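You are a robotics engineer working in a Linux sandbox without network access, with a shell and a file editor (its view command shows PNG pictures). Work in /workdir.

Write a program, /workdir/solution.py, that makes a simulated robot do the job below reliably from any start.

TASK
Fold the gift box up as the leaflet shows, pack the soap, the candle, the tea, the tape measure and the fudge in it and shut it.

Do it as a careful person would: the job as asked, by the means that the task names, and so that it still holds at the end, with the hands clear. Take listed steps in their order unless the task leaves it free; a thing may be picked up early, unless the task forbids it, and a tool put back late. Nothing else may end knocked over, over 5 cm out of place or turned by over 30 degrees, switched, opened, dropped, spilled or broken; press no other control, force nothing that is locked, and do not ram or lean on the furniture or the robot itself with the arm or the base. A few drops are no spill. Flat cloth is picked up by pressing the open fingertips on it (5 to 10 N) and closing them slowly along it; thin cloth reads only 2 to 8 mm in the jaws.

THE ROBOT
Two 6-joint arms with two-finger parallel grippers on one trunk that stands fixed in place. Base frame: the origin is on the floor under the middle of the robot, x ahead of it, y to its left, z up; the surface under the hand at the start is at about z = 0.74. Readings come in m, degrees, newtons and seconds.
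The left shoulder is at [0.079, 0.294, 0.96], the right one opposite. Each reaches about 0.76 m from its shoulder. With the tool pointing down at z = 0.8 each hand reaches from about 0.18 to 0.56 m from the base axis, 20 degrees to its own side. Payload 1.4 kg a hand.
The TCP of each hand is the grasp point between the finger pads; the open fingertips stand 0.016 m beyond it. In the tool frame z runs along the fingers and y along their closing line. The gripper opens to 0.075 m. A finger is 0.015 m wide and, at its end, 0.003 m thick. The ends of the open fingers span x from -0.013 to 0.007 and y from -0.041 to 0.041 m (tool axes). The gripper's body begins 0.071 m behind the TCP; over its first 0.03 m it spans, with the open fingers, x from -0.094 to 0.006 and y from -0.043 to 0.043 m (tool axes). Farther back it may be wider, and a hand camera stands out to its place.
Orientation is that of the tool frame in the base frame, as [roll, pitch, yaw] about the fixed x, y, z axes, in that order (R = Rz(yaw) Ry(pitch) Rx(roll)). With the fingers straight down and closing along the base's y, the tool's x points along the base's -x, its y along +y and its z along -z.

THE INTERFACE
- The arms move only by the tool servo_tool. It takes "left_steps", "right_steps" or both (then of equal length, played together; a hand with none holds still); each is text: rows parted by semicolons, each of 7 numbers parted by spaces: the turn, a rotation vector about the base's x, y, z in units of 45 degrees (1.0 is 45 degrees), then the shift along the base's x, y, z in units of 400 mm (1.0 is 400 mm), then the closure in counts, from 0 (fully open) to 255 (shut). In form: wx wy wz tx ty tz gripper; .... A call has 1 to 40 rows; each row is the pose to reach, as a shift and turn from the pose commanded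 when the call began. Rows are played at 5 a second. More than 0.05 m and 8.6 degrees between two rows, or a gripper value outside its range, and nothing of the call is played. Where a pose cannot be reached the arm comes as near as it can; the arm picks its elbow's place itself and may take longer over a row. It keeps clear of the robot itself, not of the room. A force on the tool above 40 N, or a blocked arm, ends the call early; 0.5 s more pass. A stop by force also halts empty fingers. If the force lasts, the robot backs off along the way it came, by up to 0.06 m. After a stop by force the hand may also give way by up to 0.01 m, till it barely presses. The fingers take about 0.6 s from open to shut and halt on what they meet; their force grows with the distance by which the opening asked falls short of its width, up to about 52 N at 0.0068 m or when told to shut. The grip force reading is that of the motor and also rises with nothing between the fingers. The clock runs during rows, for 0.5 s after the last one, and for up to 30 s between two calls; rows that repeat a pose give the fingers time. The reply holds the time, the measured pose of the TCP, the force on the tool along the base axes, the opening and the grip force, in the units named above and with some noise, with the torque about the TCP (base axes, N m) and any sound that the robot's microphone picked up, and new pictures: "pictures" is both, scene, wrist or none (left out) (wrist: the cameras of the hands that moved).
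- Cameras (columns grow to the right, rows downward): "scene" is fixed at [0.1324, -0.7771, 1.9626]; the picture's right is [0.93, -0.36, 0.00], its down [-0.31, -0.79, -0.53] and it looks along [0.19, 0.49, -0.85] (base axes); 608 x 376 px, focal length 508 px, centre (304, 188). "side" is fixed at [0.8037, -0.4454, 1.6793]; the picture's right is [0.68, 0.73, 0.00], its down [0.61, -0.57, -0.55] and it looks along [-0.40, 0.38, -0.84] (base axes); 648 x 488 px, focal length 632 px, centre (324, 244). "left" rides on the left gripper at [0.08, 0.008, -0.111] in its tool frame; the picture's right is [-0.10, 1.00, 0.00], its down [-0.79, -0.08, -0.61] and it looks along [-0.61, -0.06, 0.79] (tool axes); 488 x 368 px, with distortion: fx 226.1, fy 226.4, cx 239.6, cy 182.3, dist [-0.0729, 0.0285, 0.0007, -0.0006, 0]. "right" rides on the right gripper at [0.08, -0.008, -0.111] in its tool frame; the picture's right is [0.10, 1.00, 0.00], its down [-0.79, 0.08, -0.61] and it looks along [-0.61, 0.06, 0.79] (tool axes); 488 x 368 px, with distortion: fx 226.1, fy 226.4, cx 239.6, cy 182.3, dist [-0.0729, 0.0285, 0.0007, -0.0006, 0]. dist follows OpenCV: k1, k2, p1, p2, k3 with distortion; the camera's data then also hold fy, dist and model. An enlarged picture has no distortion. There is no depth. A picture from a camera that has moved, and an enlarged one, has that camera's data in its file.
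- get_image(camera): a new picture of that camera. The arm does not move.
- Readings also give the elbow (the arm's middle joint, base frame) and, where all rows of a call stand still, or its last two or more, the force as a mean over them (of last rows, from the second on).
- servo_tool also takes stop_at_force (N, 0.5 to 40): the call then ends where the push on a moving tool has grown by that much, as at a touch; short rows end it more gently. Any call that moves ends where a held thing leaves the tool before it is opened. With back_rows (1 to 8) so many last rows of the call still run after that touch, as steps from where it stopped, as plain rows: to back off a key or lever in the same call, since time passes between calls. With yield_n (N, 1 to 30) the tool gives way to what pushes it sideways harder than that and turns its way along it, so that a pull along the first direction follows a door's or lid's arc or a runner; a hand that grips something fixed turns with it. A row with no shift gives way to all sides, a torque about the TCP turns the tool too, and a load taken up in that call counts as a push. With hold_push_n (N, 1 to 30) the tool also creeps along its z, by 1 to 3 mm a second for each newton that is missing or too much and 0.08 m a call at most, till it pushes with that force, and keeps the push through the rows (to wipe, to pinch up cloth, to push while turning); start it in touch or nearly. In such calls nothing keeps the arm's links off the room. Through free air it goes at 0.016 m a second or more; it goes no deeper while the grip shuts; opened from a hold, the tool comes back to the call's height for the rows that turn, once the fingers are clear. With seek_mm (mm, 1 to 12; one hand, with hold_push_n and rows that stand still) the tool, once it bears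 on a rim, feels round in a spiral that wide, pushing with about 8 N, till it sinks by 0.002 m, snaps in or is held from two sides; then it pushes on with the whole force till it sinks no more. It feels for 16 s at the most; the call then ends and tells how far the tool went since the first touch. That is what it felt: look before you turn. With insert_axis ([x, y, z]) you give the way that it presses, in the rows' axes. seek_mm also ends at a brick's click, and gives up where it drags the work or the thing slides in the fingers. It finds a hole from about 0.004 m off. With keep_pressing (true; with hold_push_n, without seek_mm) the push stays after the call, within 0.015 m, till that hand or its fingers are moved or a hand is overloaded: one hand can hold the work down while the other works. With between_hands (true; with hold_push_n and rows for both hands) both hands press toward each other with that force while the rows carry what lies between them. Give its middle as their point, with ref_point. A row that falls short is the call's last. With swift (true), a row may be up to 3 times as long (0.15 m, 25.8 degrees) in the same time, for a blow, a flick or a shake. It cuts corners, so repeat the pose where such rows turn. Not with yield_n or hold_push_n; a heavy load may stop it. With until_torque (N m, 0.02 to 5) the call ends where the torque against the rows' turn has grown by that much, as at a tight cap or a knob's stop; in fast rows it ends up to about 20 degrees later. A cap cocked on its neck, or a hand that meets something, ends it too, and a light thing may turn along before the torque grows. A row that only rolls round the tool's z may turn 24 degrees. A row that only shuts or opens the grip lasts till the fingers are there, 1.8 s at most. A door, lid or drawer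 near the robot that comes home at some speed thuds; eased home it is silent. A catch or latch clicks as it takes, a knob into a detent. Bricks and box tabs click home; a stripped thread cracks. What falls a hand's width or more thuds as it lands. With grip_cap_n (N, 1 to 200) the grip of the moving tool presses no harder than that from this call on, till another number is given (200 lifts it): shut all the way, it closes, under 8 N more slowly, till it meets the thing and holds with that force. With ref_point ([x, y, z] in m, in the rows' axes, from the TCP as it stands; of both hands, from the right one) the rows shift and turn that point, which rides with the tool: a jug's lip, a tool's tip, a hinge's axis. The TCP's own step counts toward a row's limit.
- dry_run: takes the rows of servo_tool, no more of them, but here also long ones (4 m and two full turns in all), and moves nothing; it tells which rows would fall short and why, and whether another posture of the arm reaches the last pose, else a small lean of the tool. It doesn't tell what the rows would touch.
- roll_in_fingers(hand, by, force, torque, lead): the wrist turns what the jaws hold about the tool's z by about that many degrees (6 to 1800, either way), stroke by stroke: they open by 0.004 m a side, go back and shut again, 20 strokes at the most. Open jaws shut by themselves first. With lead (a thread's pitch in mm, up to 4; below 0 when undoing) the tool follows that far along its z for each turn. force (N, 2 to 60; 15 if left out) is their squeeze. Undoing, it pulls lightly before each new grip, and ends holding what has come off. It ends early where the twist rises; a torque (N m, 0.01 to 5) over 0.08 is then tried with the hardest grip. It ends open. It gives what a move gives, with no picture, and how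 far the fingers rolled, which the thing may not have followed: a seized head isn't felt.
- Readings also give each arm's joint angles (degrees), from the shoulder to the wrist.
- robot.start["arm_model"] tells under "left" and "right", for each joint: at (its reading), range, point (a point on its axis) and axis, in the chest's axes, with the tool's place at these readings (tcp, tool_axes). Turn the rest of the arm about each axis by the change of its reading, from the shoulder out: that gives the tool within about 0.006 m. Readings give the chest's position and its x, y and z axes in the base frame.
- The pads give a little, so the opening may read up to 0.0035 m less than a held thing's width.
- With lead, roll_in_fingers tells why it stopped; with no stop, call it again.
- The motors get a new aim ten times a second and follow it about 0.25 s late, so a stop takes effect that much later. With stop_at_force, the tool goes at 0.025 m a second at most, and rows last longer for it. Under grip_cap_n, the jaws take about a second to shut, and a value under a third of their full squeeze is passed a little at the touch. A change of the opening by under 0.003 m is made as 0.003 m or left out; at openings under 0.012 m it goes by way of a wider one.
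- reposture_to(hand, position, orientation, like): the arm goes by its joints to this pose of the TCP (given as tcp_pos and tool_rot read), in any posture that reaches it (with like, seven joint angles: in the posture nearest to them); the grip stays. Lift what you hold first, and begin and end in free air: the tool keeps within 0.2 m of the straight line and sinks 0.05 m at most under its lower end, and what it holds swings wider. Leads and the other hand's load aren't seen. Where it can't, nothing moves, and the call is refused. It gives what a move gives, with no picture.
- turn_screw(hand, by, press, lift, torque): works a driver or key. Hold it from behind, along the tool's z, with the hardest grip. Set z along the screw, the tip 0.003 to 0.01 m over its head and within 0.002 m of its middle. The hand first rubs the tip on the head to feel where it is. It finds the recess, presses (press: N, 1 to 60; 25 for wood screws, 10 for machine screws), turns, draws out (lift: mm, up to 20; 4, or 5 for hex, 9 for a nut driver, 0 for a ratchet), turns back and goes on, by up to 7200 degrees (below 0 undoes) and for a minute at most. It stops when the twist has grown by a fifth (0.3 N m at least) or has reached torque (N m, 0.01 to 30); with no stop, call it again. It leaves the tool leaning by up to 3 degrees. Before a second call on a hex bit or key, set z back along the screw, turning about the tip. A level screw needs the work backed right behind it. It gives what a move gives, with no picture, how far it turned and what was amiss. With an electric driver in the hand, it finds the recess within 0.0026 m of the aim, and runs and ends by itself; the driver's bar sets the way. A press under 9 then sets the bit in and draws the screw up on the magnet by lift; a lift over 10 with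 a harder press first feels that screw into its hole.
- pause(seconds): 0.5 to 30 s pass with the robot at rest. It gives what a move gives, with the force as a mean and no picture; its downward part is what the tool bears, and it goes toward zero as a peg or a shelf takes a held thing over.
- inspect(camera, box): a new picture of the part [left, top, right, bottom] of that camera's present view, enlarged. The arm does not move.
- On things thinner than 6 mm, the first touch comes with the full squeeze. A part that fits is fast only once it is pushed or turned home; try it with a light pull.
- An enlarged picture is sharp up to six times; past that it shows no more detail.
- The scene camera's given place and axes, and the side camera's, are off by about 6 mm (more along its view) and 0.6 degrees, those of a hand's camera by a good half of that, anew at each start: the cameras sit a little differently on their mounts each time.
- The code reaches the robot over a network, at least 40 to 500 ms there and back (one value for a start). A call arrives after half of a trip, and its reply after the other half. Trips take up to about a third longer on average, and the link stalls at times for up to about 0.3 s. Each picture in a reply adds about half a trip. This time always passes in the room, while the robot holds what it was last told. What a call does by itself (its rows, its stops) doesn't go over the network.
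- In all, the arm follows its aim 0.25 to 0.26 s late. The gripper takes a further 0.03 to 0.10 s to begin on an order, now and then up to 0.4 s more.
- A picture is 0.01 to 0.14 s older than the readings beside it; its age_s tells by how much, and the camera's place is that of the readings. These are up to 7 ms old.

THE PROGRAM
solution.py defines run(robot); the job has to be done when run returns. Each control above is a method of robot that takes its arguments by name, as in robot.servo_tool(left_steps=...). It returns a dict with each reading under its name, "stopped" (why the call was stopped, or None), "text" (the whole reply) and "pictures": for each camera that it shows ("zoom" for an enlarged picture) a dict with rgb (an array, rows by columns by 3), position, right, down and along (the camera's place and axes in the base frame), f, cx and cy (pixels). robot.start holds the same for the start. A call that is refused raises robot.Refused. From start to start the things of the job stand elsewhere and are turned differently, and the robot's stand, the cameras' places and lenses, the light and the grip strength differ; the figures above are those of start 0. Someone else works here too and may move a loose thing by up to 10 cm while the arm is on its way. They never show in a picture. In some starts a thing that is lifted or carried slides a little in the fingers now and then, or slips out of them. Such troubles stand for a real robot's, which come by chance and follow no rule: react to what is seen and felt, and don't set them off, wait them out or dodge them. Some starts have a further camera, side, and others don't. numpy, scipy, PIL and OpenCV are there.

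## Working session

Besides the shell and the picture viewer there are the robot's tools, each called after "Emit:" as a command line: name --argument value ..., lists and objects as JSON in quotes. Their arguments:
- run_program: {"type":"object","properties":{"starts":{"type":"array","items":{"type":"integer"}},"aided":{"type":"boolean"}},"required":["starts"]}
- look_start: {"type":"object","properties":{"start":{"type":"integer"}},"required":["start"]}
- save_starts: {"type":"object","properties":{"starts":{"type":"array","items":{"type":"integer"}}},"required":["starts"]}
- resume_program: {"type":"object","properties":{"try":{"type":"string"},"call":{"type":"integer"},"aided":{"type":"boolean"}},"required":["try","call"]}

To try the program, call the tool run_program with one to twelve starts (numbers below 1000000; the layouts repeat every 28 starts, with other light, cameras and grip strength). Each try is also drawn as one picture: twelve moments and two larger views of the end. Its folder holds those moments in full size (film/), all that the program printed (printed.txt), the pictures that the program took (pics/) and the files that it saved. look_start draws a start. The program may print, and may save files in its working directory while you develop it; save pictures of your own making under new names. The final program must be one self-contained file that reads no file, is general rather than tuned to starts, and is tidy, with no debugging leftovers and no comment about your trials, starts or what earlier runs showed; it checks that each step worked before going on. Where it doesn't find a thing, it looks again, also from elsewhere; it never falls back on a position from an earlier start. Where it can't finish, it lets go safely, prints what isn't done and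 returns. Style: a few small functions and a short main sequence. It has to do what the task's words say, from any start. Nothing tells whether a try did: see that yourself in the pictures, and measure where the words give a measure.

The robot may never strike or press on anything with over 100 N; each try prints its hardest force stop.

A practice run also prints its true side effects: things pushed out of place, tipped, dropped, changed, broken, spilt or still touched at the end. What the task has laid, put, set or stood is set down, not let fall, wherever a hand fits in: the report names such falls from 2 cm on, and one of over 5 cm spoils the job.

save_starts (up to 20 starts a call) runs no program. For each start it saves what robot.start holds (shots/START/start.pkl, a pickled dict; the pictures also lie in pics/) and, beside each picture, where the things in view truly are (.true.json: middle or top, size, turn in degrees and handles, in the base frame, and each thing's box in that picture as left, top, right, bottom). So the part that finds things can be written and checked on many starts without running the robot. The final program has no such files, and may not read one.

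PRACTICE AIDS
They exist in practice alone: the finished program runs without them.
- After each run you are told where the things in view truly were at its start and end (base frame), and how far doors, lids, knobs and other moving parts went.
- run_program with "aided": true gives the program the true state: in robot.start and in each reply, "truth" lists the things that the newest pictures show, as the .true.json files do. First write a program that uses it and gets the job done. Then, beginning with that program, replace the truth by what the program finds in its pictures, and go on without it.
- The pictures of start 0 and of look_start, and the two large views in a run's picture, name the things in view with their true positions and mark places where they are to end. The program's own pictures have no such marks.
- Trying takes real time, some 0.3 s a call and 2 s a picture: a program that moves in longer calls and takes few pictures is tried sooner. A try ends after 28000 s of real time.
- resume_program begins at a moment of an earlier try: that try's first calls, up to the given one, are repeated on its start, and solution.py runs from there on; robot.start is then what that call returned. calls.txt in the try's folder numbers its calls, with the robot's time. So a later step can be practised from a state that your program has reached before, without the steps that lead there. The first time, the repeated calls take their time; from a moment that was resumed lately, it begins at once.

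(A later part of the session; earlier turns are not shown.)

```bash
cd /workdir && cat dev/plan.py
```

```text
# ---------------------------------------------------------------- what is in the way

BODY = np.array([[[-.2, 0, .79], [.179, .435, .885]], [[-.2, .235, .8], [.122, .365, 1.06]], [[-.2, 0, .8], [.125, .06, 2]]])
SAFE = .085
TUCKED = np.radians([0, -10, 10, -20, 0, 0])


def hand_blocks(width):
    """The hand behind its fingertips, as blocks in their frame: slices of the wedge-shaped fingers, the body, the motor and the camera."""
    d, half = np.linspace(.021, .086, 6), max(.043, width / 2 + .033)
    wedge = np.stack([vec(-.003 - .9 * d, -width / 2 - .002 - .36 * d, -d), vec(.006, width / 2 + .002 + .36 * d, .013 - d)], 1)
    return np.r_[wedge, [[(-.095, -half, -.116), (.006, half, -.086)], [(-.076, -.031, -.215), (-.014, .031, -.116)], [(.06, -.024, -.155), (.108, .024, -.115)]]]


def hand_points(width):
    return np.array([corner for block in hand_blocks(width)[[1, 3, 6, 7, 8]] for corner in itertools.product(*block.T)])


def outside(P, block):
    return norm(np.maximum(np.maximum(block[0] - P, P - block[1]), 0))


def arm_points(arm, q, width, as_read=False):
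    """Balls that stand for the fingertips, the hand and the arm up to its elbow: centres and radii."""
    F = frames(arm.hand, q) if as_read else [arm.stand @ T for T in frames(arm.hand, q + arm.offset)]
    hand = apply(F[5] @ FLANGE @ TIP, np.vstack([[(0, width / 2, -.01), (0, -width / 2, -.01)], hand_points(width)]))
    links = [apply(F[4], [(0, 0, 0), (.05, 0, 0), (0, 0, .074)]), apply(F[2], [(.18, 0, .06), (.1, 0, .06), (0, 0, 0)])]
    return np.concatenate([hand] + links, -2), np.r_[np.zeros(hand.shape[-2]), .04, .038, .05, .045, .045, .05]


def off_leaflet(job, P):
    u, v, z = np.moveaxis(apply(inv(job.leaflet), P), -1, 0)
    return np.maximum(abs(u) - .22, .3 * z - v)


def off_things(job, P):
    """How far points lie from the things on the table, where they are low enough to meet them."""
    gap = np.ones(P.shape[:-1])
    for name, T in job.things.items():
        gap = np.minimum(gap, norm(P[..., :2] - T[:2, 3]) - THINGS[name].radius)
    return np.where(P[..., 2] < .026, gap, 1)


def off_body(arm, q):
    """How far the arm keeps from the robot's board, shoulders and pole."""
    P, r = arm_points(arm, q, WIDE, True)
    P[..., 1] = abs(P[..., 1])
    return np.min([(outside(P, block) - r).min(-1) for block in BODY], 0)


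def room(job, hand, q, width):
    """How far the arm keeps from the robot and the leaflet; below 0 too where it meets the table or a thing."""
    P, r = arm_points(job.arms[hand], q, width)
    gap = (off_leaflet(job, P) - .015 - r).min(-1)
    near = (P[..., 0] - r).min(-1) < BODY[0, 1, 0] + .06
    gap[near] = np.minimum(gap[near], off_body(job.arms[hand], q[near]))
    gap[gap <= 0] = -1
    return np.where(((P[..., 2] - r)[..., 2:].min(-1) < .002) | (off_things(job, P[..., 2:-6, :]).min(-1) < 0), -1, gap)


def between_arms(job, q):
    (A, ra), (B, rb) = (arm_points(job.arms[hand], q[hand], job.arms[hand].width) for hand in SIDE)
    squares = (A * A).sum(-1)[..., :, None] + (B * B).sum(-1)[..., None, :] - 2 * A @ np.swapaxes(B, -1, -2)
    return (np.sqrt(abs(squares)) - ra[:, None] - rb).min((-1, -2))


def ease(job, hand, T, width=.03, force=0):
    """How freely the arm takes these poses and presses down there: the degrees left to its joints, or 2 mm of room for each."""
    q = job.arms[hand].solve(T)
    score = leeway(q)
    able = score > 0
    score[able] = np.minimum(score[able], room(job, hand, q[able], width) / .002 + 4)
    if force:
        give, strain = giving(hand, q[able], down(force))
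        score[able] = np.min([score[able], leeway(q[able] + give) + 2, 60 * (1.1 - strain), off_body(job.arms[hand], q[able] + give) / .001], 0)
    return score


def clear_of_box(T, width, points):
    P = apply(inv(T), points)
    return min(outside(P, block).min() for block in hand_blocks(width))


def travel(job, hand, T, width=None, height=SAFE):
    """Go by the joints to a pose in free air, high over the table on the way and tucked in if need be."""
    arm = job.arms[hand]
    start, end = arm.solve(arm.goal), arm.solve(T)
    width, height = arm.width if width is None else width, max(height, rim(job.angles)[:, 2].max() + .012)
    routes = []
    for via in ([], [np.r_[(start[0] + end[0]) / 2, TUCKED[1:]]], [np.r_[start[0], TUCKED[1:]], np.r_[end[0], TUCKED[1:]]]):
        stops = [start] + via + [end]
        Q = np.vstack([start] + [np.linspace(a, b, 2 + int(abs(b - a).max() / .1))[1:] for a, b in zip(stops, stops[1:])])
        for _ in range(12):
            P, r = arm_points(arm, Q, WIDE)
            Q[(P[..., 2] - r).min(-1) < height, 1] -= .025
        other = job.arms[OTHER[hand]]
        over_table = np.minimum(job.ends[1] - P[..., 1] - r, P[..., 1] - r - job.ends[0]).min(-1) + .04
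        gap = np.min([room(job, hand, Q, WIDE), between_arms(job, {hand: Q, other.hand: other.q}) - .02, over_table], 0)
        routes.append((min(gap.min(), gap[0], gap[-1], .03) - min(gap[0], gap[-1], .03) - .002 * len(via), Q))
    Q = max(routes, key=lambda route: route[0])[1]
    arm.trim = FREE
    job.play(hand, [(P, width, FREE) for P in arm.place(Q)] + [(T, width, FREE)])


def out_of_sight(arm, eye):
    """The swing to its side at which the tucked arm hides the least of the table from a camera."""
    swings = SIDE[arm.hand] * np.radians(np.arange(60, 121, 15))
    P, r = arm_points(arm, vec(swings, *TUCKED[1:]), WIDE)
    rays = vec(*np.meshgrid(np.linspace(.25, .6, 8), np.linspace(-.3, .3, 13)), 0).reshape(-1, 1, 1, 3) - eye
    hidden = (norm(np.cross(rays, P - eye)) / norm(rays) < r + .02).any(-1).mean(0)
    return swings[np.argmin(hidden + .1 * abs(swings))]


def rest_pose(job, hand):
    return job.arms[hand].place(np.r_[job.aside[hand], TUCKED[1:]])


def resting(job, hand):
    return apart(rest_pose(job, hand), job.arms[hand].goal)[0] < .025


def rest(job, hand):
    if job.arms[hand].push.any():
        back_off(job, hand)
    if not resting(job, hand):
        travel(job, hand, rest_pose(job, hand))


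def back_off(job, hand, width=None, by=0.):
    """Let off any push, open the jaws so far, draw them back and lift them over the box."""
    arm = job.arms[hand]
    width = arm.width if width is None else np.clip(job.opening(hand) + .015, width, WIDE)
    easing = [(arm.goal, arm.width, arm.push * part) for part in (.6, .3, 0)] + [(arm.goal, width, FREE)]
    out = arm.goal @ shift(z=-by)
    above = shift(z=max(0, .07 - out[2, 3] + width / 2 * abs(out[2, 1]))) @ out
    job.play(hand, easing + job.line(hand, out, above, step=.015, width=width), grip_cap_n=200)


def lift_hands(job):
    """After trouble: let go, and draw the hands away from whatever they touch."""
    for hand, arm in job.arms.items():
        for _ in range(2 * (not resting(job, hand))):
            with contextlib.suppress(Trouble):
                back_off(job, hand, 0, .05 * (arm.goal[2, 3] > .065))
                break


@contextlib.contextmanager
def attempt(job, hand, turned=(), slid=.008):
    """Try a move on the box. If the robot is stopped in it, lift the hands clear. Then see what it did, and count it if it did nothing."""
    before, done = dict(job.angles), not turned
    try:
        yield
    except Trouble as trouble:
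        log('trying again:', str(trouble)[:60])
        done = False
        lift_hands(job)
    look_at_box(job, hand, {name: before[name] for name in turned}, slid)
    job.mishaps = 0 if done or any(job.angles[name] > before[name] + 2 for name in turned) else job.mishaps + 1


def bearing(hand, p):
    d = p - SHOULDER[hand]
    return np.degrees(np.arctan2(d[..., 1], d[..., 0]))


def upright(hand, p, least=0., most=35, steady=False):
    """Fingers down on points p, leaning back toward the shoulder as far as the reach asks for; if steady, alike along a track."""
    lean = np.clip((norm((p - SHOULDER[hand])[..., :2]) - .43 + .5 * p[..., 2]) * 250, least, most)
    return pose(p) @ spin('z', bearing(hand, p)) @ spin('y', -(lean.max(0) if steady else lean)) @ DOWN


# ---------------------------------------------------------------- where to have the box for a step


class Way:
    """One way to do a step: a hand, its key poses for any box poses, the box's points that need the table under them,
    and the ways in which the other hand might hold the box meanwhile."""

    def __init__(self, hand, poses, width=.03, cost=0., rests=(BALANCE,), forces=(), holds=(), **how):
        self.hand, self.width, self.cost, self.rests, self.forces, self.holds = hand, width, cost, rests, forces, holds
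        self.poses = poses if callable(poses) else lambda B: B[..., None, :, :] @ poses
        self.__dict__.update(how)

    def score(self, job, B):
        able = np.flatnonzero(apply(B, self.rests)[..., 0].min(-1) > job.edge + .025)
        T = self.poses(B[able])
        for k in range(T.shape[1]):
            reached = leeway(job.arms[self.hand].solve(T[:, k])) > 0
            able, T = able[reached], T[reached]
        score = np.full(len(B), -99.)
        if len(able):
            keys = itertools.zip_longest(np.moveaxis(T, 1, 0), np.broadcast_to(self.width, T.shape[1]), self.forces)
            eases = [ease(job, self.hand, *key) for key in keys]
            score[able] = np.where(np.min(eases, 0) > 0, np.min(eases, 0).clip(max=20) - self.cost, -99)
        able = score > -99
        if self.holds and able.any():
            score[able] = np.minimum(score[able], np.max([self.beside(job, hold, B[able]) for hold in self.holds], 0))
        return score

    def beside(self, job, hold, B):
        """How well a hold of the other hand goes with this way."""
        score = hold.score(job, B)
        able = score > -99
        gap = between_arms(job, {way.hand: job.arms[way.hand].solve(way.poses(B[able])[:, :n]) for way, n in ((self, None), (hold, 1))}).min(-1)
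        score[able] = np.where(gap > .012, np.minimum(score[able], (gap - .012) / .002), -99)
        return score


def imagined(job, **angles):
    """The job as it will be when these creases are folded."""
    job = copy.copy(job)
    job.angles = {**job.angles, **angles}
    return job


def best(job, ways):
    if not ways:
        raise Trouble('no way to do the next step')
    scores = [way.score(job, job.box[None])[0] for way in ways]
    return ways[np.argmax(scores + RANDOM.uniform(0, 2 * job.mishaps, len(ways)) * np.greater(scores, 2))], max(scores)


def on_the_way(A, B, n=8, part=1):
    """Box poses from A to each of B, turning about the box's balance point."""
    t = np.linspace(0, part, n + 1)
    a, b = apply(A, BALANCE), apply(B, BALANCE)[..., None, :]
    p = a + t[:, None] * (b - a)
    return planar(p[..., 0], p[..., 1], heading(A) + t * wrap(heading(B) - heading(A))[..., None]) @ shift(y=-BALANCE[1])


def lies_well(job, B):
    P = apply(B, rim(job.angles, .06))
    return ((apply(B, BALANCE)[..., 0] > job.edge + .045) & (off_leaflet(job, P).min(-1) > .03)
            & (off_things(job, P * (1, 1, 0)).min(-1) > .015) & (P[..., 0].min(-1) > .08) & (P[..., 1].min(-1) > job.ends[0]) & (P[..., 1].max(-1) < job.ends[1]))


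def in_both_hands_reach(job, B):
    base, lid = apply(B, (0, 0, 0)), apply(B, (0, .227, 0))
    return (norm((base - SHOULDER[job.front])[..., :2]) < .61) & (norm((lid - SHOULDER[OTHER[job.front]])[..., :2]) < .63) & (lid[..., 0] > job.edge + .01)


def find_spot(job, steps):
    """The box pose near the present one that suits all these steps best, as do the poses round it, and how well."""
    x, y, turn = np.meshgrid(job.edge + np.arange(.04, .33, .018), np.arange(-.3, .31, .025), job.square + np.arange(-80, 81, 8))
    B = planar(x.ravel(), y.ravel(), turn.ravel()) @ shift(y=-BALANCE[1])
    grips = wall_grips(job)
    score = np.where(True if grips else in_both_hands_reach(job, B), np.full(len(B), 12.), -99)
    score[score > 0] -= 99 * ~lies_well(job, B[score > 0])
    for ways in steps + [grips] * bool(grips):
        top = np.full(len(B), -99.)
        for way in sorted(ways, key=lambda way: way.cost):
            left = (score > 0) & (top < np.minimum(score, 20 - way.cost))
            top[left] = np.maximum(top[left], way.score(job, B[left]))
        score = np.minimum(score, top)
    around = minimum_filter(score.clip(-3).reshape(x.shape), footprint=generate_binary_structure(3, 1)).ravel()
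    score = np.where(score > 0, (score + around) / 2, -99)
    far = norm(apply(B, BALANCE) - apply(job.box, BALANCE)) + abs(wrap(heading(B) - heading(job.box))) * .003
    top = np.argsort(20 * far - score)[:200]
    k = top[np.argmax((score - 20 * far)[top] - 50 * ~lies_well(job, on_the_way(job.box, B[top])[:, 3:]).all(-1))]
    return B[k], score[k]
```

```bash
cd /workdir && cat dev/look.py dev/slide.py dev/fold.py
```

```text
# ---------------------------------------------------------------- looking


def picture(job, camera, about=None):
    """A new view from a camera; of the scene camera, enlarged round these points if any are given."""
    if about is None:
        shot = job.listen(job.robot.get_image(camera=camera))['pictures'][camera]
    else:
        uv = job.scene.project(job.sight.camera(job.scene), about)
        corners = np.clip([uv.min(0) - 12, uv.max(0) + 12], 0, job.scene.size).ravel()
        shot = job.listen(job.robot.inspect(camera=camera, box=[int(v) for v in corners]))['pictures']['zoom']
    if camera not in job.gains:
        job.gains[camera] = white_balance(shot['rgb'])
    view = View(camera, shot, job.gains[camera])
    if camera in SIDE:
        view.q = ik(camera, view.given @ inv(job.sight.mounts[camera])) + job.arms[camera].bent() - job.arms[camera].q
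    keep_view(job, view, shot)
    return view


def swing_arms(job, swings):
    """Swing both arms, tucked up high, to these angles of their first joints."""
    job.play_together({hand: [(T, WIDE, FREE) for T in arm.place(np.linspace(arm.solve(arm.goal), np.r_[swings[hand], np.radians([0, -8, -6, 0, 0])], 7))]
                       for hand, arm in job.arms.items()})


def calibrate(job, view):
    """Learn from a view of the flat blank how the arm and the camera are off. If the blank has been moved, it is sought anew."""
    sight = job.sight
    before = sight.x.copy(), sight.P.copy()
    for lost in (False, True):
        if lost:
            sight.x[BOX] = search_box(sight, [view], (.15, .15, 40))[0]
            sight.loosen(BOX, (.02, .02, 3))
        fits, belied = sight.absorb(view).sum(1)
        log('  cal', view.camera, fits, belied, sight.x[BOX], 'wob', np.round(sight.x[WOBBLE] * 1000, 1))
        if belied <= .15 * fits:
            break
        sight.x, sight.P = before[0].copy(), before[1].copy()
    job.box = planar(*sight.x[BOX])
    for hand, arm in job.arms.items():
        arm.correct(stand_pose(sight.x), sight.x[OFFSET[hand]].copy())


def viewpoints(job, hand, view, count=6):
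    """Hand poses, as unlike each other as can be, from which the camera sees much of the blank's edge."""
    arm, n = job.arms[hand], 3000
    p = apply(job.box, BALANCE) + RANDOM.uniform((-.3, -.35, .085), (.1, .35, .17), (n, 3))
    T = upright(hand, p) @ spin('x', RANDOM.uniform(-30, 30, n)) @ spin('y', RANDOM.uniform(-25, 25, n)) @ spin('z', RANDOM.uniform(-100, 100, n))
    T = T[ease(job, hand, T, WIDE) > 9]
    uv = view.project(T @ inv(TIP) @ job.sight.mounts[hand], apply(job.box, rim(job.angles))[panel_at(rim(job.angles) * 1.04) < 0])
    shown = ((uv > 10) & (uv < (478, 165))).all(-1).sum(-1)
    T = T[shown >= .55 * shown.max()]
    q, chosen = arm.solve(T), [0]
    for _ in range(count):
        chosen.append(norm((q[:, None] - q[chosen]) * (1.5, 2, 2, 1.5, 1.5, 1)).min(1).argmax())
    chosen, here = chosen[1:], arm.q
    while chosen:
        k = chosen.pop(abs(q[chosen] - here).max(1).argmin())
        here = q[k]
        yield T[k]


def look_round(job, aside=0):
    """Views of the whole table: from both hands, high up, and from the scene camera with the arms out of its way."""
    views = []
    for degrees in (5, -32, 45):
        swing_arms(job, {hand: np.radians(side * (degrees + aside)) for hand, side in SIDE.items()})
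        views += [picture(job, hand) for hand in SIDE]
    swing_arms(job, job.aside)
    job.scene = picture(job, 'scene')
    return [job.scene] + views


def search_table(job, name, views=()):
    """Find a thing anywhere on the table: in these views, else in new ones, from other places each time."""
    for aside in (0, 12, 24):
        T, fit = search_thing(job, views or look_round(job, aside), name, job.edge + np.arange(-.02, .65, .004), np.arange(*job.ends, .004))
        log('  found', name, I_(T[:2, 3] * 1000), '%.0f fit %.2f' % (heading(T), fit))
        if fit > .4:
            return T
        views = ()
    raise Trouble('the %s is nowhere to be seen' % name)


def survey(job):
    """Find the blank, the table, the leaflet and the things, and calibrate both arms on the blank."""
    sight, views = job.sight, look_round(job, 10 * job.mishaps)
    sight.x[BOX] = find_blank(sight, views[:5])
    for view in views[:5]:
        calibrate(job, view)
    for hand in SIDE:
        job.edge, job.ends = find_table(sight, views[1:])
        job.leaflet, _ = find_leaflet(sight, views[1:5], job.edge)
        own = [view for view in views if view.camera == hand]
        for T in viewpoints(job, hand, own[0]):
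            with contextlib.suppress(Trouble):
                travel(job, hand, T)
            own.append(picture(job, hand))
            calibrate(job, own[-1])
        sight.absorb_tips(own)
        rest(job, hand)
    calibrate(job, picture(job, 'scene', apply(job.box, rim(job.angles))))
    sight.x[WOBBLE] = 0
    job.things = {name: search_table(job, name, views) for name in THINGS}
    job.square = 180 if abs(heading(job.box)) > 90 else 0
    job.front = 'left' if job.square else 'right'


def look_at_box(job, hand, turned=(), slid=.008):
    """See where the box is and how it is folded, after a move that was to turn these panels and may have slid it so far.
    If it does not look as it should, the arms go out of the way and it is sought farther round."""
    sight, found = job.sight, []
    for far in (slid, .07):
        about = apply(job.box, rim(job.angles)) + np.multiply([[(-1, -1, 0)], [(-1, 1, 0)], [(1, -1, 0)], [(1, 1, 0)]], far)
        views = [picture(job, 'scene', about.reshape(-1, 3)), picture(job, hand)]
        sight.expect(job.box, job.angles, min(far, .02))
        if far > .01:
            sight.x[BOX] = search_box(sight, views[:1], (2 * far, 2 * far, 10 + 400 * far))[0]
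        fits, belied = sight.follow(views, turned)
        found.append((fits - 3 * belied, sight.x[BOX].tolist(), sight.x[ANGLES].tolist()))
        job.seen = belied < .2 * fits and fits > 60
        if job.seen:
            break
        log('  unsure', fits, belied)
        for own in SIDE:
            rest(job, own)
    sight.x[WOBBLE] = 0
    _, place, angles = max(found)
    job.box = planar(*place)
    job.angles.update(zip(NAMES, angles), WT=angles[NAMES.index('IW')])


def look_for(job, name, hand):
    """See where a thing is now. True if the hand could stay where it is, False if the thing had to be sought from all round."""
    before, near = job.things[name], np.arange(-.14, .14, .004)
    views = [picture(job, hand)]
    if job.arms[hand].goal[2, 2] > -.9:
        views.append(picture(job, 'scene', apply(before, THINGS[name].outline(.11))))
    T, fit = search_thing(job, views, name, before[0, 3] + near, before[1, 3] + near)
    log('  sees %.2f' % fit)
    if fit < .55:
        for own in SIDE:
            rest(job, own)
        T = search_table(job, name)
    job.things[name] = planar(*T[:2, 3], heading(before) + wrap(heading(T) - heading(before), THINGS[name].alike) * (THINGS[name].alike > 15))
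    return fit >= .55


# ---------------------------------------------------------------- sliding the box about

SLACK = .012
PRESS_POINTS = ([('base', x, y) for x in (-.04, 0, .04) for y in (-.045, 0, .045)]
                + [('LID', x, y) for x in (-.04, 0, .04) for y in (.03, .085, .13)]
                + [(name, x, .025) for name in ('FW', 'IW', 'LF') for x in (-.045, .045)])


def press_points(job):
    """Points of the box that lie flat on the table, in its frame."""
    frames = folded(job.angles)
    P = np.array([apply(frames[name], (x, y, CARD / 2)) for name, x, y in PRESS_POINTS if frames[name][2, 2] > .998])
    return P[off_things(job, apply(job.box, P)) > .01]


def plan_drag(job, path):
    """A point for each hand to press on, and how many poses of the path they can lead the box through."""
    points = press_points(job)
    P = apply(path, points)
    raised = rim(job.angles)
    raised = raised[raised[:, 2] > .012]
    able, q = {}, {}
    for hand, arm in job.arms.items():
        T = upright(hand, P, most=40, steady=True)
        q[hand] = arm.solve(T)
        able[hand] = np.minimum(ease(job, hand, T, 0, 15), ease(job, hand, shift(z=.06) @ T, 0)) - 99 * (P[..., 0] < job.edge + .02)
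        if len(raised):
            able[hand] -= 99 * np.array([[clear_of_box(tip, 0, apply(B, raised)) < .008 for tip in tips] for B, tips in zip(path, T)])
    gap = between_arms(job, {'left': q['left'][:, :, None], 'right': q['right'][:, None]})
    score = np.minimum(np.minimum(able['left'][:, :, None], able['right'][:, None]), (gap - .03) / .003)
    span = norm(points[:, None] - points)
    score = np.minimum.accumulate(score - 99 * (span < .15))
    n = (score > 1).sum(0)
    i, j = np.unravel_index(np.argmax(10 * n + .5 * np.where(score > 1, score, 10).min(0).clip(0, 10) + 12 * span.clip(0, .3)
                                      + RANDOM.uniform(0, 3 * job.mishaps, n.shape)), n.shape)
    return {'left': points[i], 'right': points[j]}, n[i, j]


def drag(job, tracks, force):
    """Press shut fingertips on something flat and lead them along their tracks: they grip it better than the table does."""
    poses = {hand: upright(hand, P, most=40, steady=True) for hand, P in tracks.items()}
    for hand in sorted(poses, key=lambda hand: apart(job.arms[hand].goal, poses[hand][0])[0]):
        travel(job, hand, shift(z=.07) @ poses[hand][0], 0)
        job.move(hand, shift(z=.008) @ poses[hand][0], step=.02)
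    paths = {}
    for hand, T in poses.items():
        way = np.gradient(tracks[hand], axis=0)
        pulls = np.c_[.47 * force * way / (norm(way)[:, None] + .0005), 0 * way]
        paths[hand] = ([(T[0], 0, push) for push in [FREE] + job.arms[hand].pressing(T[0], down(force))]
                       + [(P, 0, down(force) + pull) for P, pull in zip(T, pulls)] + [(T[-1], 0, down(force) + pulls[-1])] * 2
                       + [(T[-1], 0, down(force) * part) for part in (1, .6, .3, 0)]
                       + [(shift(z=z) @ T[-1], 0, FREE) for z in (.01, .03, .05, .07)])
    job.play_together(paths)


def wall_grips(job):
    """The ways to hold the box by a wall that stands."""
    ways, frames = [], folded(job.angles)
    for name in ('RS', 'LS', 'FW'):
        if job.angles[name] > 60 and (name != 'FW' or tilt(job, 'IW') > 170):
            card = rim(job.angles, .01, without=[name, 'WT', 'IW'])
            for along, yaw, slant in itertools.product((-.05, 0, .05), (0, 180), (-15, 0, 15, 30)):
                T = frames[name] @ shift(along, .029, .0035 * (name == 'FW')) @ spin('x', 90) @ spin('z', yaw) @ spin('y', slant)
                if clear_of_box(T, .04, card) > .005:
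                    ways += [Way(hand, np.array([T, shift(z=.05) @ T]), .04, abs(slant) * .05) for hand in SIDE]
    return ways


def lead_by_wall(job, way, spot):
    hand = way.hand
    T = way.poses(on_the_way(job.box, spot, 3 + int((apart(job.box, spot) / (.015, .05)).max())))
    rest(job, OTHER[hand])
    travel(job, hand, T[0, 1], way.width, height=.075)
    job.move(hand, T[0, 0], step=.015)
    job.play(hand, [(T[0, 0], 0, FREE)] * 5 + [(P, 0, FREE) for P in T[:, 0]] + [(T[-1, 0], 0, FREE)] * 2, grip_cap_n=200); note(job, 'led')
    job.box = spot
    back_off(job, hand, .03)


def slide_box(job, spot):
    """Slide the box toward the spot as far as one hold goes: by a wall if one stands, else pressed down by both hands."""
    path = on_the_way(job.box, spot, 10)
    scores = {way: np.minimum.accumulate(way.score(job, path)) for way in wall_grips(job)}
    way = max(scores, key=lambda way: (scores[way] > 1).sum() + .1 * scores[way].clip(0, 9).mean(), default=None)
    if way and (n := (scores[way] > 1).sum()) > 2:
        log('lead %d/11 by' % n, way.hand, I_(way.poses(np.eye(4))[0, :3, 3] * 1000))
        with attempt(job, way.hand, slid=.012):
            lead_by_wall(job, way, path[n - 1])
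        return
    points, n = plan_drag(job, path)
    log('drag %d/11 by' % n, *[I_(p[:2] * 1000) for p in points.values()])
    if n < 2:
        raise Trouble('no hold to slide the box by')
    for hand in SIDE:
        rest(job, hand)
    far = max(norm(apply(path[n - 1], p) - apply(path[0], p)) for p in points.values())
    path = on_the_way(job.box, path[n - 1], 3 + int(far / .008), 1 + SLACK / (far + .003))
    tracks = {hand: apply(path, p) for hand, p in points.items()}
    with attempt(job, 'left', slid=.02):
        try:
            drag(job, tracks, (16, 12, 9)[job.mishaps % 3])
        finally:
            job.box = path[np.argmin(sum(norm((P - job.arms[hand].tip()[:3, 3])[:, :2]) for hand, P in tracks.items()))]


def arrange(job, steps, later=list):
    """Have the box where these steps can be done, if possible the later ones too, and return the way for each."""
    spot = None
    for _ in range(10):
        ways, scores = zip(*(best(job, ways) for ways in steps()))
        if min(scores) > (4 + 3 * min(job.mishaps, 2) if spot is None else 2):
            return ways
        if spot is None:
            spot, score = find_spot(job, steps() + later())
            if score < 4:
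                spot, score = max((spot, score + 3), find_spot(job, steps()), key=lambda found: found[1])
            log('spot %s %.0f score %.1f (here %.1f)' % (spot[:2, 3].round(3), heading(spot), score, min(scores)))
            if score < min(scores) + 2 and min(scores) > 0:
                return ways
            if score < 0:
                break
        slide_box(job, spot)
    raise Trouble('found no place for the box that suits the next step')


# ---------------------------------------------------------------- folding a panel up between the fingers

BEND = {'RS': 162, 'LS': 162, 'IW': 45, 'RLW': 167, 'LLW': 167, 'LF': 124}
STANDS = {'RS': 85, 'LS': 85, 'IW': 4.5, 'RLW': 87, 'LLW': 87, 'LF': 52}


def unit(degrees):
    return np.array([0, np.cos(np.radians(degrees)), np.sin(np.radians(degrees))])


def tilt(job, name):
    return job.angles[name] + job.angles['WT'] * (name == 'IW')


def tilted(name, angle):
    """The angles of the creases that bend when a panel is tilted so far; the inner wall has two."""
    return {'WT': angle / 2, 'IW': angle / 2} if name == 'IW' else {name: angle}


class Straddle:
    """The hand astride a crease, closing across it. Points are in the crease's frame, with y outward and z up."""

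    def __init__(self, job, name, along, flip, slant):
        self.name = name
        self.crease = folded({**job.angles, **tilted(name, 0)})[next(iter(tilted(name, 0)))] @ shift(along)
        self.turn = spin('z', 90 - 90 * flip) @ spin('y', -slant)

    def edge(self, angle):
        """The lower corner of the panel's free edge."""
        return (self.name == 'IW') * WIDTH['WT'] * unit(angle / 2) + WIDTH[self.name] * unit(angle) + CARD / 2 * unit(angle - 90)

    def jaws(self, B, inner, lean, opening, *forces):
        """Pose, opening and push, given the inner fingertip's place and the lean toward the inside."""
        H = B @ self.crease
        T = H @ pose(inner + opening / 2 * unit(lean) + (0, 0, .003 * max(0, unit(lean)[2]))) @ spin('x', 180 + lean) @ self.turn
        return T, opening, FREE + wrench(T, *((apply(H, p), H[:3, :3] @ f) for p, f in forces))


class Stroke(Straddle):
    """One fingertip holds the card down inside a crease, while the other finger brings the panel up and over.

    The panel's edge cannot slide on the pad until it stands steeply to the closing line, so at first the
    hand rolls with it. A flat panel thus rises only a little; the next stroke gets farther round it."""

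    def __init__(self, job, name, along, flip, slant, most):
        super().__init__(job, name, along, flip, slant)
        self.start, self.force = tilt(job, name), 23
        self.flat = self.edge(self.start)[2] < .0045
        free = WIDE - self.edge(self.start)[1]
        self.most = min(most, 30 if self.flat else 90)
        self.plan(max(.012, free / 2 - .002) if self.flat else np.clip(free - .008, .012, WIDTH[name] + .008))

    def plan(self, inside):
        """The panel's angles and the hand's leans, with the inner fingertip so far inside the crease."""
        self.inner, self.steps, most, width = np.array([0, -inside, CARD / 2]), [], self.most, WIDTH[self.name]
        grip = 0 if self.flat else (self.edge(self.start) - self.inner)[2]
        for angle in np.arange(self.start, BEND[self.name] + 1.75, 3.5):
            span, over = self.edge(angle) - self.inner, .8 * width * unit(angle) + CARD / 2 * unit(angle - 90) - self.inner
            rolling = np.degrees(np.arctan2(span[2], span[1]) - np.arcsin(min(1, grip / norm(span))))
            if (rolling > most + 1 and angle - most < 58) or (angle - 90 > most and (inside * unit(most)[2] < .019 or inside < width * unit(180 - angle)[1] + .005)):
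                break
            lean = min(most, max(rolling, angle - 85))
            self.steps.append((angle, lean if angle < 130 else min(lean, np.degrees(np.arctan2(over[2], over[1])))))

    def touch(self, angle, lean):
        """Where the outer finger meets the panel."""
        beyond = (self.edge(angle) - self.inner) @ unit(lean + 90) / (unit(angle) @ unit(lean + 90))
        return self.edge(angle) - unit(angle) * (beyond if angle - 90 > lean else 0)

    def row(self, B, angle, lean, opening=None, part=1):
        outer, bend = self.touch(angle, lean), min(1, (angle - self.start) / 12)
        lift = CREASE / norm(outer) * bend * unit(angle + 90)
        return self.jaws(B, self.inner, lean, opening or (outer - self.inner) @ unit(lean), (outer, lift), (self.inner, (0, -4 * bend, -part * self.force) - lift))


def strokes(job, name):
    ways, card = [], rim(job.angles, .01, without=[name, 'IW', 'WT'])
    span = {'RS': .045, 'LS': .045, 'IW': 0}.get(name, .03)
    for along, flip, slant, most in itertools.product({-span, 0, span}, (1, -1), (-24, -12, 0, 12, 24), (38, 30)):
        stroke = Stroke(job, name, along, flip, slant, most)
        steepest = max(stroke.steps, key=lambda step: step[::-1])
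        first, last = (stroke.row(np.eye(4), *step, WIDE)[0] for step in (stroke.steps[0], steepest))
        keys = np.array([first, stroke.row(np.eye(4), *steepest)[0], shift(z=.06) @ first, last @ shift(z=-.04)])
        gap = min(clear_of_box(T, width, card) for T, width in zip(keys, (WIDE, .03, WIDE, WIDE)))
        if gap > 0:
            cost = abs(along) * 30 + (slant / 12) ** 2 + (38 - most) * .5 + 500 * max(0, .006 - gap)
            rests = apply(stroke.crease, [stroke.inner, stroke.edge(0) * stroke.flat])
            ways += [Way(hand, keys, (.07, .035, .07, .07), cost, rests, [21, 15], stroke=stroke) for hand in SIDE]
    return ways


def close_on_edge(job, hand, stroke):
    """Come down astride the crease and close on the panel's edge. A low panel stops the jaws, which tells where the inner finger stands."""
    first, low = stroke.steps[0], stroke.start < 27
    T, _, push = stroke.row(job.box, first[0], -1 * stroke.flat, WIDE)
    travel(job, hand, shift(z=.07) @ T, WIDE, height=.06)
    job.move(hand, shift(z=.009) @ T, step=.012)
    job.settle(hand)
    job.plant(hand, T, push)
    note(job, 'pressed %s inside %.0f to %.0f lean %.0f' % (stroke.name, -1000 * stroke.inner[1], *stroke.steps[-1]))
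    stroke.force -= np.clip(job.force(hand)[2] - 26, 0, 5)
    span, push = stroke.row(job.box, *first)[1], push * stroke.force / 23
    rows = [(T, width, push) if stroke.flat else stroke.row(job.box, *first, width) for width in np.linspace(WIDE, span, 5)]
    rows += [(rows[-1][0], span - (.014 if low else .006), rows[-1][2])] * (5 if low else 2)
    job.play(hand, rows, grip_cap_n=18 if stroke.flat else 14 if stroke.steps[-1][0] < 135 else 20)
    note(job, 'closed')
    if job.opening(hand) < span - .011:
        raise Trouble('the finger missed the edge')
    if low and not stroke.flat:
        stroke.plan(max(.01, job.opening(hand) + .001 - span - stroke.inner[1]))


def make_stroke(job, hand, stroke):
    rest(job, OTHER[hand])
    close_on_edge(job, hand, stroke)
    rows, tight = [stroke.row(job.box, *step) for step in stroke.steps], .014 if stroke.flat else .003
    job.angles.update(tilted(stroke.name, .6 * (stroke.steps[-1][0] - (24 if stroke.name == 'IW' else 12))))
    job.play(hand, [(T, width - tight, push) for T, width, push in rows[1:] + rows[-1:] * 4])
    note(job, 'top')
    steepest = max(stroke.steps, key=lambda step: step[::-1])
    opening = np.r_[np.arange(stroke.row(job.box, *steepest)[1], WIDE, .004), WIDE]
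    job.play(hand, rows[:stroke.steps.index(steepest):-2] + [stroke.row(job.box, *steepest, width, .87) for width in opening])
    back_off(job, hand, WIDE, .04)


def fold_panel(job, name):
    whole = 0
    for _ in range(18):
        if tilt(job, name) > STANDS[name] * (.95 if whole > 1 else 1):
            return
        way, = arrange(job, lambda: [strokes(job, name)], lambda: [strokes(imagined(job, **{name: 45}), name)] * (name != 'IW'))
        with attempt(job, way.hand, [name]):
            make_stroke(job, way.hand, way.stroke)
            whole += way.stroke.steps[-1][0] > BEND[name] - 4
    raise Trouble('the panel %s does not stay up' % name)


def fold_up(job, *names):
    """Fold these panels up, the handiest first."""
    names = list(names)
    while names:
        names.sort(key=lambda name: best(job, strokes(job, name))[1])
        fold_panel(job, names.pop())
```

```bash
cd /workdir && cat dev/tray.py dev/job.py dev/main.py dev/box.py
```

```text
# ---------------------------------------------------------------- ears and front wall: one hand works, one holds the box down


WALL = -.088
BEND.update(RFE=161, LFE=161, RBE=164, LBE=164)
STANDS.update(RFE=84, LFE=84, RBE=86, LBE=86)


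def pins(hand, places):
    def way(x, y):
        poses = lambda B: upright(hand, apply(B, [(x, y, CARD), (x, y, .07)]), 4, 14)
        return Way(hand, poses, .06, abs(x) * 40, [(x, y, 0)], [14])
    return [way(x, y) for x, y in places]


def pin(job, work, poses, force):
    """Hold the box down with the other hand's fingertips, as far from the working hand as need be."""
    def worth(way):
        T = way.poses(job.box)[0]
        gap = min(clear_of_box(T, way.width, apply(poses, hand_points(.05)).reshape(-1, 3)), clear_of_box(poses, .05, apply(T, hand_points(way.width))))
        return min(work.beside(job, way, job.box[None])[0], 12) - 400 * max(0, .05 - gap), gap
    way = max(work.holds, key=worth)
    T, above = way.poses(job.box)
    note(job, 'pin at %s: %s' % (way.rests, np.round(worth(way), 3)))
    rest(job, work.hand)
    travel(job, way.hand, above, way.width)
    job.move(way.hand, shift(z=.01) @ T, step=.02)
    job.press(way.hand, T, down(force))


def ear_hold(job, name, flip, angles):
    """Poses that hold an ear by its faces from above, its side wall upright. A hand that bulges toward the crease keeps farther off."""
    E = np.array([folded({**job.angles, PANELS[name][0]: 90, name: angle})[name] for angle in angles])
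    along, height, slant = (.044, .025, 0) if flip > 0 else (.05, .029, -12)
    return planar(*apply(E, (0, along, 0))[:, :2].T, np.degrees(np.arctan2(flip * E[:, 1, 1], flip * E[:, 0, 1]))) @ shift(z=height) @ spin('y', slant) @ DOWN


def ear_turns(job, name):
    hand = job.front if name[1] == 'F' else OTHER[job.front]
    places = itertools.product((-.03, .03), (.17, .22) if name[1] == 'F' else (-.045,) if job.angles['FW'] > 10 else (-.17,))
    ways, holds = [], pins(OTHER[hand], places)
    for flip in (1, -1) if job.angles[name] < 60 else (1,):
        T = ear_hold(job, name, flip, np.r_[np.linspace(job.angles[name], BEND[name], 4), 90])
        ways.append(Way(hand, np.r_[T, shift(z=.045) @ T[[0, -1]]], .03, 1.5 * (1 - flip), holds=holds, flip=flip))
    return ways


def turn_ear(job, name, way):
    hand = way.hand
    T = job.box @ ear_hold(job, name, way.flip, np.r_[np.arange(job.angles[name], BEND[name], 6), [BEND[name]] * 10, np.linspace(BEND[name], 96, 10)])
    pin(job, way, T, 14)
    seen, stood = (apply(job.box @ folded({**job.angles, **side})[name], (0, .044, 0)) for side in ({}, {PANELS[name][0]: 90}))
    over = shift(*2 * (seen - stood)[:2]) @ T[0]
    travel(job, hand, shift(z=.05) @ over, .065)
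    job.move(hand, over, step=.015)
    job.play(hand, [(between(over, T[0], t), .065 * (1 - t), FREE) for t in (.2, .4, .6, .8, 1, 1)], grip_cap_n=20)
    job.grip(hand, 0, 4)
    note(job, 'holds %s flip %d' % (name, way.flip))
    if job.opening(hand) < .001:
        raise Trouble('the ear is not between the fingers')
    job.play(hand, [(P, 0, FREE) for P in T[:-10]]); note(job, 'top')
    job.angles[name] = 88
    job.play(hand, [(P, 0, FREE) for P in T[-10:]])
    back_off(job, hand, .035)
    back_off(job, OTHER[hand])


def fold_ear(job, name, later):
    for turns in range(5):
        if job.angles[name] > STANDS[name] - 2 * max(0, turns - 1):
            return
        way, = arrange(job, lambda: [ear_turns(job, name)], lambda: [ear_turns(job, other) for other in later])
        with attempt(job, way.hand, [name]):
            turn_ear(job, name, way)
    raise Trouble('the ear %s does not stay in' % name)


def fold_ears(job):
    for name, *later in (('RFE', 'LFE'), ('LFE',), ('RBE', 'LBE'), ('LBE',)):
        fold_ear(job, name, later)


# Front wall's angle, fold, place on the inner wall, hand's lean, gap to the front wall, push of the inner finger and of the outer one.
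ROLL = [(90, 22, .03, -20, .03, 8, 0), (90, 45, .028, -20, .03, 9, 0), (89, 65, .028, -20, .03, 9, 0), (84, 82, .028, -20, .028, 9.5, -1),
        (82, 98, .028, -19, .02, 10, -1), (82, 112, .029, -16, .007, 10, 0), (83, 126, .031, -12, 0, 10, 3), (84, 140, .033, -8, 0, 9, 6),
        (86, 150, .036, -5, 0, 9, 9)]


def begun(job):
    return job.angles['FW'] > 30 or tilt(job, 'IW') > 45


class Front(Straddle):
    """The hand across the front wall, which rises together with the inner wall as one long flap."""

    REACH = WIDTH['FW'] + WIDTH['WT'] + WIDTH['IW']

    def __init__(self, job, flip, slant):
        super().__init__(job, 'FW', 0, flip, slant)
        self.wall, self.fold = (job.angles['FW'], min(tilt(job, 'IW'), 125)) if begun(job) else (45, 11)

    def by_outer(self, B, outer, lean, opening, force=(0, 0, 0)):
        return self.jaws(B, outer - opening * unit(lean), lean, opening, (outer, force))

    def lifting(self, B):
        """The outer finger slips under the flap's edge and carries it up."""
        rows = [self.by_outer(B, vec(0, self.REACH + .014, z), -35, .05) for z in (.06, .04, .025, .012, .006, .002)]
        rows += [self.by_outer(B, vec(0, self.REACH + y, 0), -35, .05, (0, -2, -3)) for y in np.arange(.014, -.009, -.0025)]
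        for angle in np.arange(2, 89, 3.5):
            radius, lean, opening, thrust = (np.interp(angle, (0, 40, 88), v) for v in ((.096, .086, .084), (-35, -30, -15), (.05, .04, .03), (4, 2, 0)))
            rows.append(self.by_outer(B, radius * unit(angle), lean, opening, 3 * min(1, angle / 12) * unit(angle + 90) - thrust * unit(angle)))
        return rows + rows[-1:] * 2 + [self.by_outer(B, radius * unit(angle), -15, .03) for radius, angle in ((.09, 70), (.1, 55), (.12, 50), (.14, 50))]

    def wiping(self, B, wall, fold, along, lean, gap, press, inward):
        """The inner fingertip presses on the inner wall, so far along it, and the outer one keeps a gap from the front wall or backs it."""
        out = unit(wall - 90)
        inner = WIDTH['FW'] * unit(wall) + WIDTH['WT'] * unit(wall + min(.8 * fold, 80)) + along * unit(wall + fold) + CARD / 2 * unit(wall + fold - 90)
        opening = (CARD / 2 + gap - inner @ out) / (unit(lean) @ out)
        return self.jaws(B, inner, lean, opening, (inner, press * unit(wall + 90 + fold)), (inner + opening * unit(lean), -inward * out))

    def rolling(self, B):
        """The wall's top bends first, till it lies on the ears, then the inner wall. A roll that has sprung open is first stood up by the outer finger."""
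        if self.fold < 50:
            keys = [(self.wall - 24, self.fold, .032, -20, .03, 0, 0), (self.wall + 12, self.fold, .03, -20, .03, 2, 0), (90, self.fold, .03, -20, .03, 3, 0)]
            rows, keys = [], keys + [key for key in ROLL if key[1] > self.fold]
        else:
            rows = [self.by_outer(B, .04 * unit(angle) + CARD / 2 * unit(angle - 90), np.interp(angle, (50, 90), (-35, -22)), WIDE, 4 * ramp(angle, self.wall, 90) * unit(angle + 90))
                    for angle in np.arange(self.wall - 22, 91, 4)]
            keys = [(90, self.fold - 20, .03, -22, 0, 0, 4)] + [(*key[:4], 0, key[5], max(3, key[6])) for key in ROLL if key[1] > self.fold]
        rows += [self.wiping(B, *key) for a, b in zip(keys, keys[1:]) for key in np.linspace(a, b, 4, endpoint=False)] + [self.wiping(B, *keys[-1])]
        return [(rows[0][0] @ shift(z=-back), *rows[0][1:]) for back in (.07, .045, .02)] + rows

    def pinching(self, B, *keys):
        """The fingers on both sides of the rolled wall, for each opening, height, push down and lean toward the inside."""
        rows = [self.by_outer(B, vec(0, CARD / 2, height), lean, max(width, .011), (0, -3, -downward)) for width, height, downward, lean in keys]
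        return [(T, key[0], push) for (T, _, push), key in zip(rows, keys)]


def front_rolls(job):
    ways, holds = [], []
    for yaw, slant in ((0, -15), (180, 15), (0, 0), (180, 0), (270, 0)):
        T = shift(0, .025, CARD) @ spin('y', slant) @ spin('x', -26 if slant or yaw == 270 else -16) @ spin('z', yaw) @ DOWN
        holds.append(Way(OTHER[job.front], np.array([T, shift(z=.07) @ T]), 0, 0 if slant else 3, [(0, .025, 0)], [18]))
    for flip, slant in itertools.product((1, -1), (-15, 0, 15)):
        front = Front(job, flip, slant)
        rows = front.pinching(np.eye(4), (.02, .004, 0, 0)) + front.rolling(np.eye(4))[::-1] + ([] if begun(job) else front.lifting(np.eye(4)))
        ways.append(Way(job.front, np.array([row[0] for row in rows[::6]]), .05, abs(slant) * .2, [(0, -.085, 0), (0, -.21, 0)], [14], holds, front=front))
    return ways


def roll_front(job, way):
    """Roll the inner wall over till its tabs meet the floor, pinch it at its foot, which brings them over their slots, and draw it down."""
    hand, other, front = way.hand, job.arms[OTHER[way.hand]], way.front
    lifting, rolling = front.lifting(job.box), front.rolling(job.box)
    pin(job, way, np.array([row[0] for row in lifting + rolling]), 18)
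    pinned = other.goal, other.width, other.push

    def work(rows, cap):
        with contextlib.suppress(Slipped):
            job.play_together({hand: rows, other.hand: [pinned] * len(rows)}, grip_cap_n=cap)
        note(job, 'rolling')

    if not begun(job):
        travel(job, hand, lifting[0][0], lifting[0][1], height=.06)
        job.play(hand, lifting); note(job, 'let go')
        job.angles.update(tilted('IW', 12), FW=44)
    travel(job, hand, rolling[0][0], rolling[0][1], height=.08)
    job.play(hand, rolling[:-24], grip_cap_n=14); note(job, 'rolled')
    job.angles.update(tilted('IW', 93), FW=50)
    for k in range(-24, 0, 4):
        work(rolling[k:][:4] + [rolling[k + 3]], 14)
    for _ in range(3):
        work(front.pinching(job.box, *((.031, .005, force, 0) for force in (4, 8, 12, 16, 16, 16))), 200)
        work(front.pinching(job.box, *((width, .005, 1, 0) for width in (.026, .02, .014, 0, 0, 0, 0, 0))), 200)
        if .0065 < job.opening(hand) < .013:
            job.angles.update(tilted('IW', 178), FW=89, RS=89, LS=89, RFE=90, LFE=90)
            work(front.pinching(job.box, *[(.013, .022, 0, 0)] * 5), 200)
            work(front.pinching(job.box, *[(0, .022, 0, 0)] * 5, *[(0, .02, 22 * part, 12 * part) for part in (.2, .4, .6, .8, 1, 1, 1, 1, .5, 0)]), 16)
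            if job.clicks:
                break
    back_off(job, hand, .03)
    back_off(job, other.hand)


def wall_presses(job):
    ways = []
    for hand, yaw, slant in itertools.product(SIDE, (90, 270), (-10, 0, 10)):
        T = shift(0, WALL + .001, .052) @ spin('y', slant) @ spin('z', yaw) @ DOWN
        ways.append(Way(hand, np.array([T, shift(z=.03) @ T]), 0, abs(slant) * .2, [(0, WALL, 0)], [22]))
    return ways


def seat_front(job, way):
    T, above = way.poses(job.box)
    rest(job, OTHER[way.hand])
    travel(job, way.hand, above, 0, height=.08)
    job.move(way.hand, shift(z=.012) @ T, step=.01)
    job.settle(way.hand)
    job.press(way.hand, T, down(26)); note(job, 'seated')
    back_off(job, way.hand)


def lock_front(job):
    for tries in range(7):
        if job.clicks:
            return job.angles.update(FW=90, WT=90, IW=90)
        if tries % 2 and job.angles['FW'] > 78 and tilt(job, 'IW') > 160:
            step, ways = seat_front, wall_presses
        else:
            step, ways = roll_front, front_rolls
            if not begun(job):
                fold_panel(job, 'IW')
        way, = arrange(job, lambda: [ways(job)])
        with attempt(job, way.hand, ['FW', 'IW']):
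            step(job, way)
    raise Trouble('the inner wall does not click in')


# ---------------------------------------------------------------- the job


class Job(Rig):
    """The robot, and what it knows of the table and all that is on it."""

    def __init__(self, robot):
        super().__init__(robot)
        self.sight, self.gains = Sight(robot.start), {}
        eye = np.subtract(robot.start['pictures']['scene']['position'], (0, 0, .74))
        self.aside = {hand: out_of_sight(arm, eye) for hand, arm in self.arms.items()}
        self.angles = dict.fromkeys(PANELS, 0.)
        self.things, self.front, self.mishaps = {}, None, 0


def persist(job, step):
    """Do a step. After trouble, take the hands away, look afresh and go on from what is seen."""
    for tries in range(3):
        try:
            if tries and job.front:
                take_hands_away(job)
                look_at_box(job, job.front, slid=.015)
            job.mishaps = tries
            return step(job)
        except Trouble as trouble:
            log('AGAIN', trouble)
            if tries == 2:
                raise


def take_hands_away(job):
    lift_hands(job)
    for hand in SIDE:
        with contextlib.suppress(Trouble):
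            rest(job, hand)


STEPS = {'finding the box and the things': survey,
         'making room': clear_table,
         'folding the sides up': lambda job: fold_up(job, 'LS', 'RS'),
         'turning the ears in': fold_ears,
         'rolling the front wall in': lock_front,
         "folding the lid's flap and wings up": lambda job: fold_up(job, 'LF', 'LLW', 'RLW'),
         'packing': pack_all,
         'shutting the lid': shut_lid}


def run(robot):
    job, left = Job(robot), list(STEPS)
    try:
        while left:
            persist(job, STEPS[left[0]])
            left.pop(0)
        print('The box is folded, packed and shut.')
    except Trouble as trouble:
        print('Stopped, as %s. Not done: %s.' % (trouble, ', '.join(left)))
        take_hands_away(job)


# ---------------------------------------------------------------- the box


def mirrored(points):
    return [(-x, y) for x, y in points[::-1]]


def both(*points):
    return list(points) + mirrored(points)


# The flat blank in mm, x to the box's right and y toward the lid: parent, hinge, outward heading, outline.
PANELS = {
    'base': (None, (0, 0), 90, both((86.5, -91.7), (86.5, 91.6))),
    'FW': ('base', (0, -91.7), -90, both((88, -140.5), (88, -91.7))),
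    'WT': ('FW', (0, -140.5), -90, both((85, -147.4), (87, -140.5))),
    'IW': ('WT', (0, -147.4), -90, both((32, -196), (33, -199), (64, -199), (65, -196), (81, -196), (84.5, -147.4))),
    'BW': ('base', (0, 91.6), 90, both((88, 91.6), (88, 140.7))),
    'LID': ('BW', (0, 140.7), 90, both((82, 140.7), (82, 313.6))),
    'LF': ('LID', (0, 313.6), 90, both((78, 313.6), (66, 354))),
    'RS': ('base', (86.5, 0), 0, [(86.5, -90), (135.6, -90), (135.6, 90), (86.5, 90)]),
    'RFE': ('RS', (112, -88), -90, [(90, -150), (124, -150), (134, -130), (134, -88), (90, -88)]),
    'RBE': ('RS', (112, 88), 90, [(90, 88), (134, 88), (134, 125), (124, 146), (90, 146)]),
    'RLW': ('LID', (82, 242), 0, [(82, 147), (96, 152), (110, 168), (122, 192), (122, 292), (82, 308)]),
}
PANELS.update({'L' + name[1:]: (parent.replace('RS', 'LS'), (-x, y), 180 - way, mirrored(shape))
               for name, (parent, (x, y), way, shape) in PANELS.items() if name[0] == 'R'})
CARD = .003
HINGES = {name: planar(x / 1000, y / 1000, way - 90) @ shift(z=CARD / 2) for name, (_, (x, y), way, _) in PANELS.items()}
SHAPES = {name: apply(inv(HINGES[name]), vec(*np.transpose(p[3]) / 1000, CARD / 2)) for name, p in PANELS.items()}
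WIDTH = dict({name: shape[:, 1].max() for name, shape in SHAPES.items()}, IW=.0486)
BALANCE = (0, .062, 0)
CREASE = .29


def folded(angles):
    """Each panel's frame in the box's: on its crease, x along that, y out along the panel, z to its inside."""
    out = {'base': HINGES['base']}
    for name, (parent, *_) in list(PANELS.items())[1:]:
        out[name] = out[parent] @ inv(HINGES[parent]) @ HINGES[name] @ spin('x', angles[name])
    return out


def along_edges(shape, step):
    return np.vstack([np.linspace(a, b, 1 + int(norm(b - a) / step), endpoint=False) for a, b in zip(shape, np.roll(shape, -1, 0))])


def rim(angles, step=.02, without=()):
    """Points along the edges of all panels."""
    return np.vstack([apply(T, along_edges(SHAPES[name], step)) for name, T in folded(angles).items() if name not in without])
```

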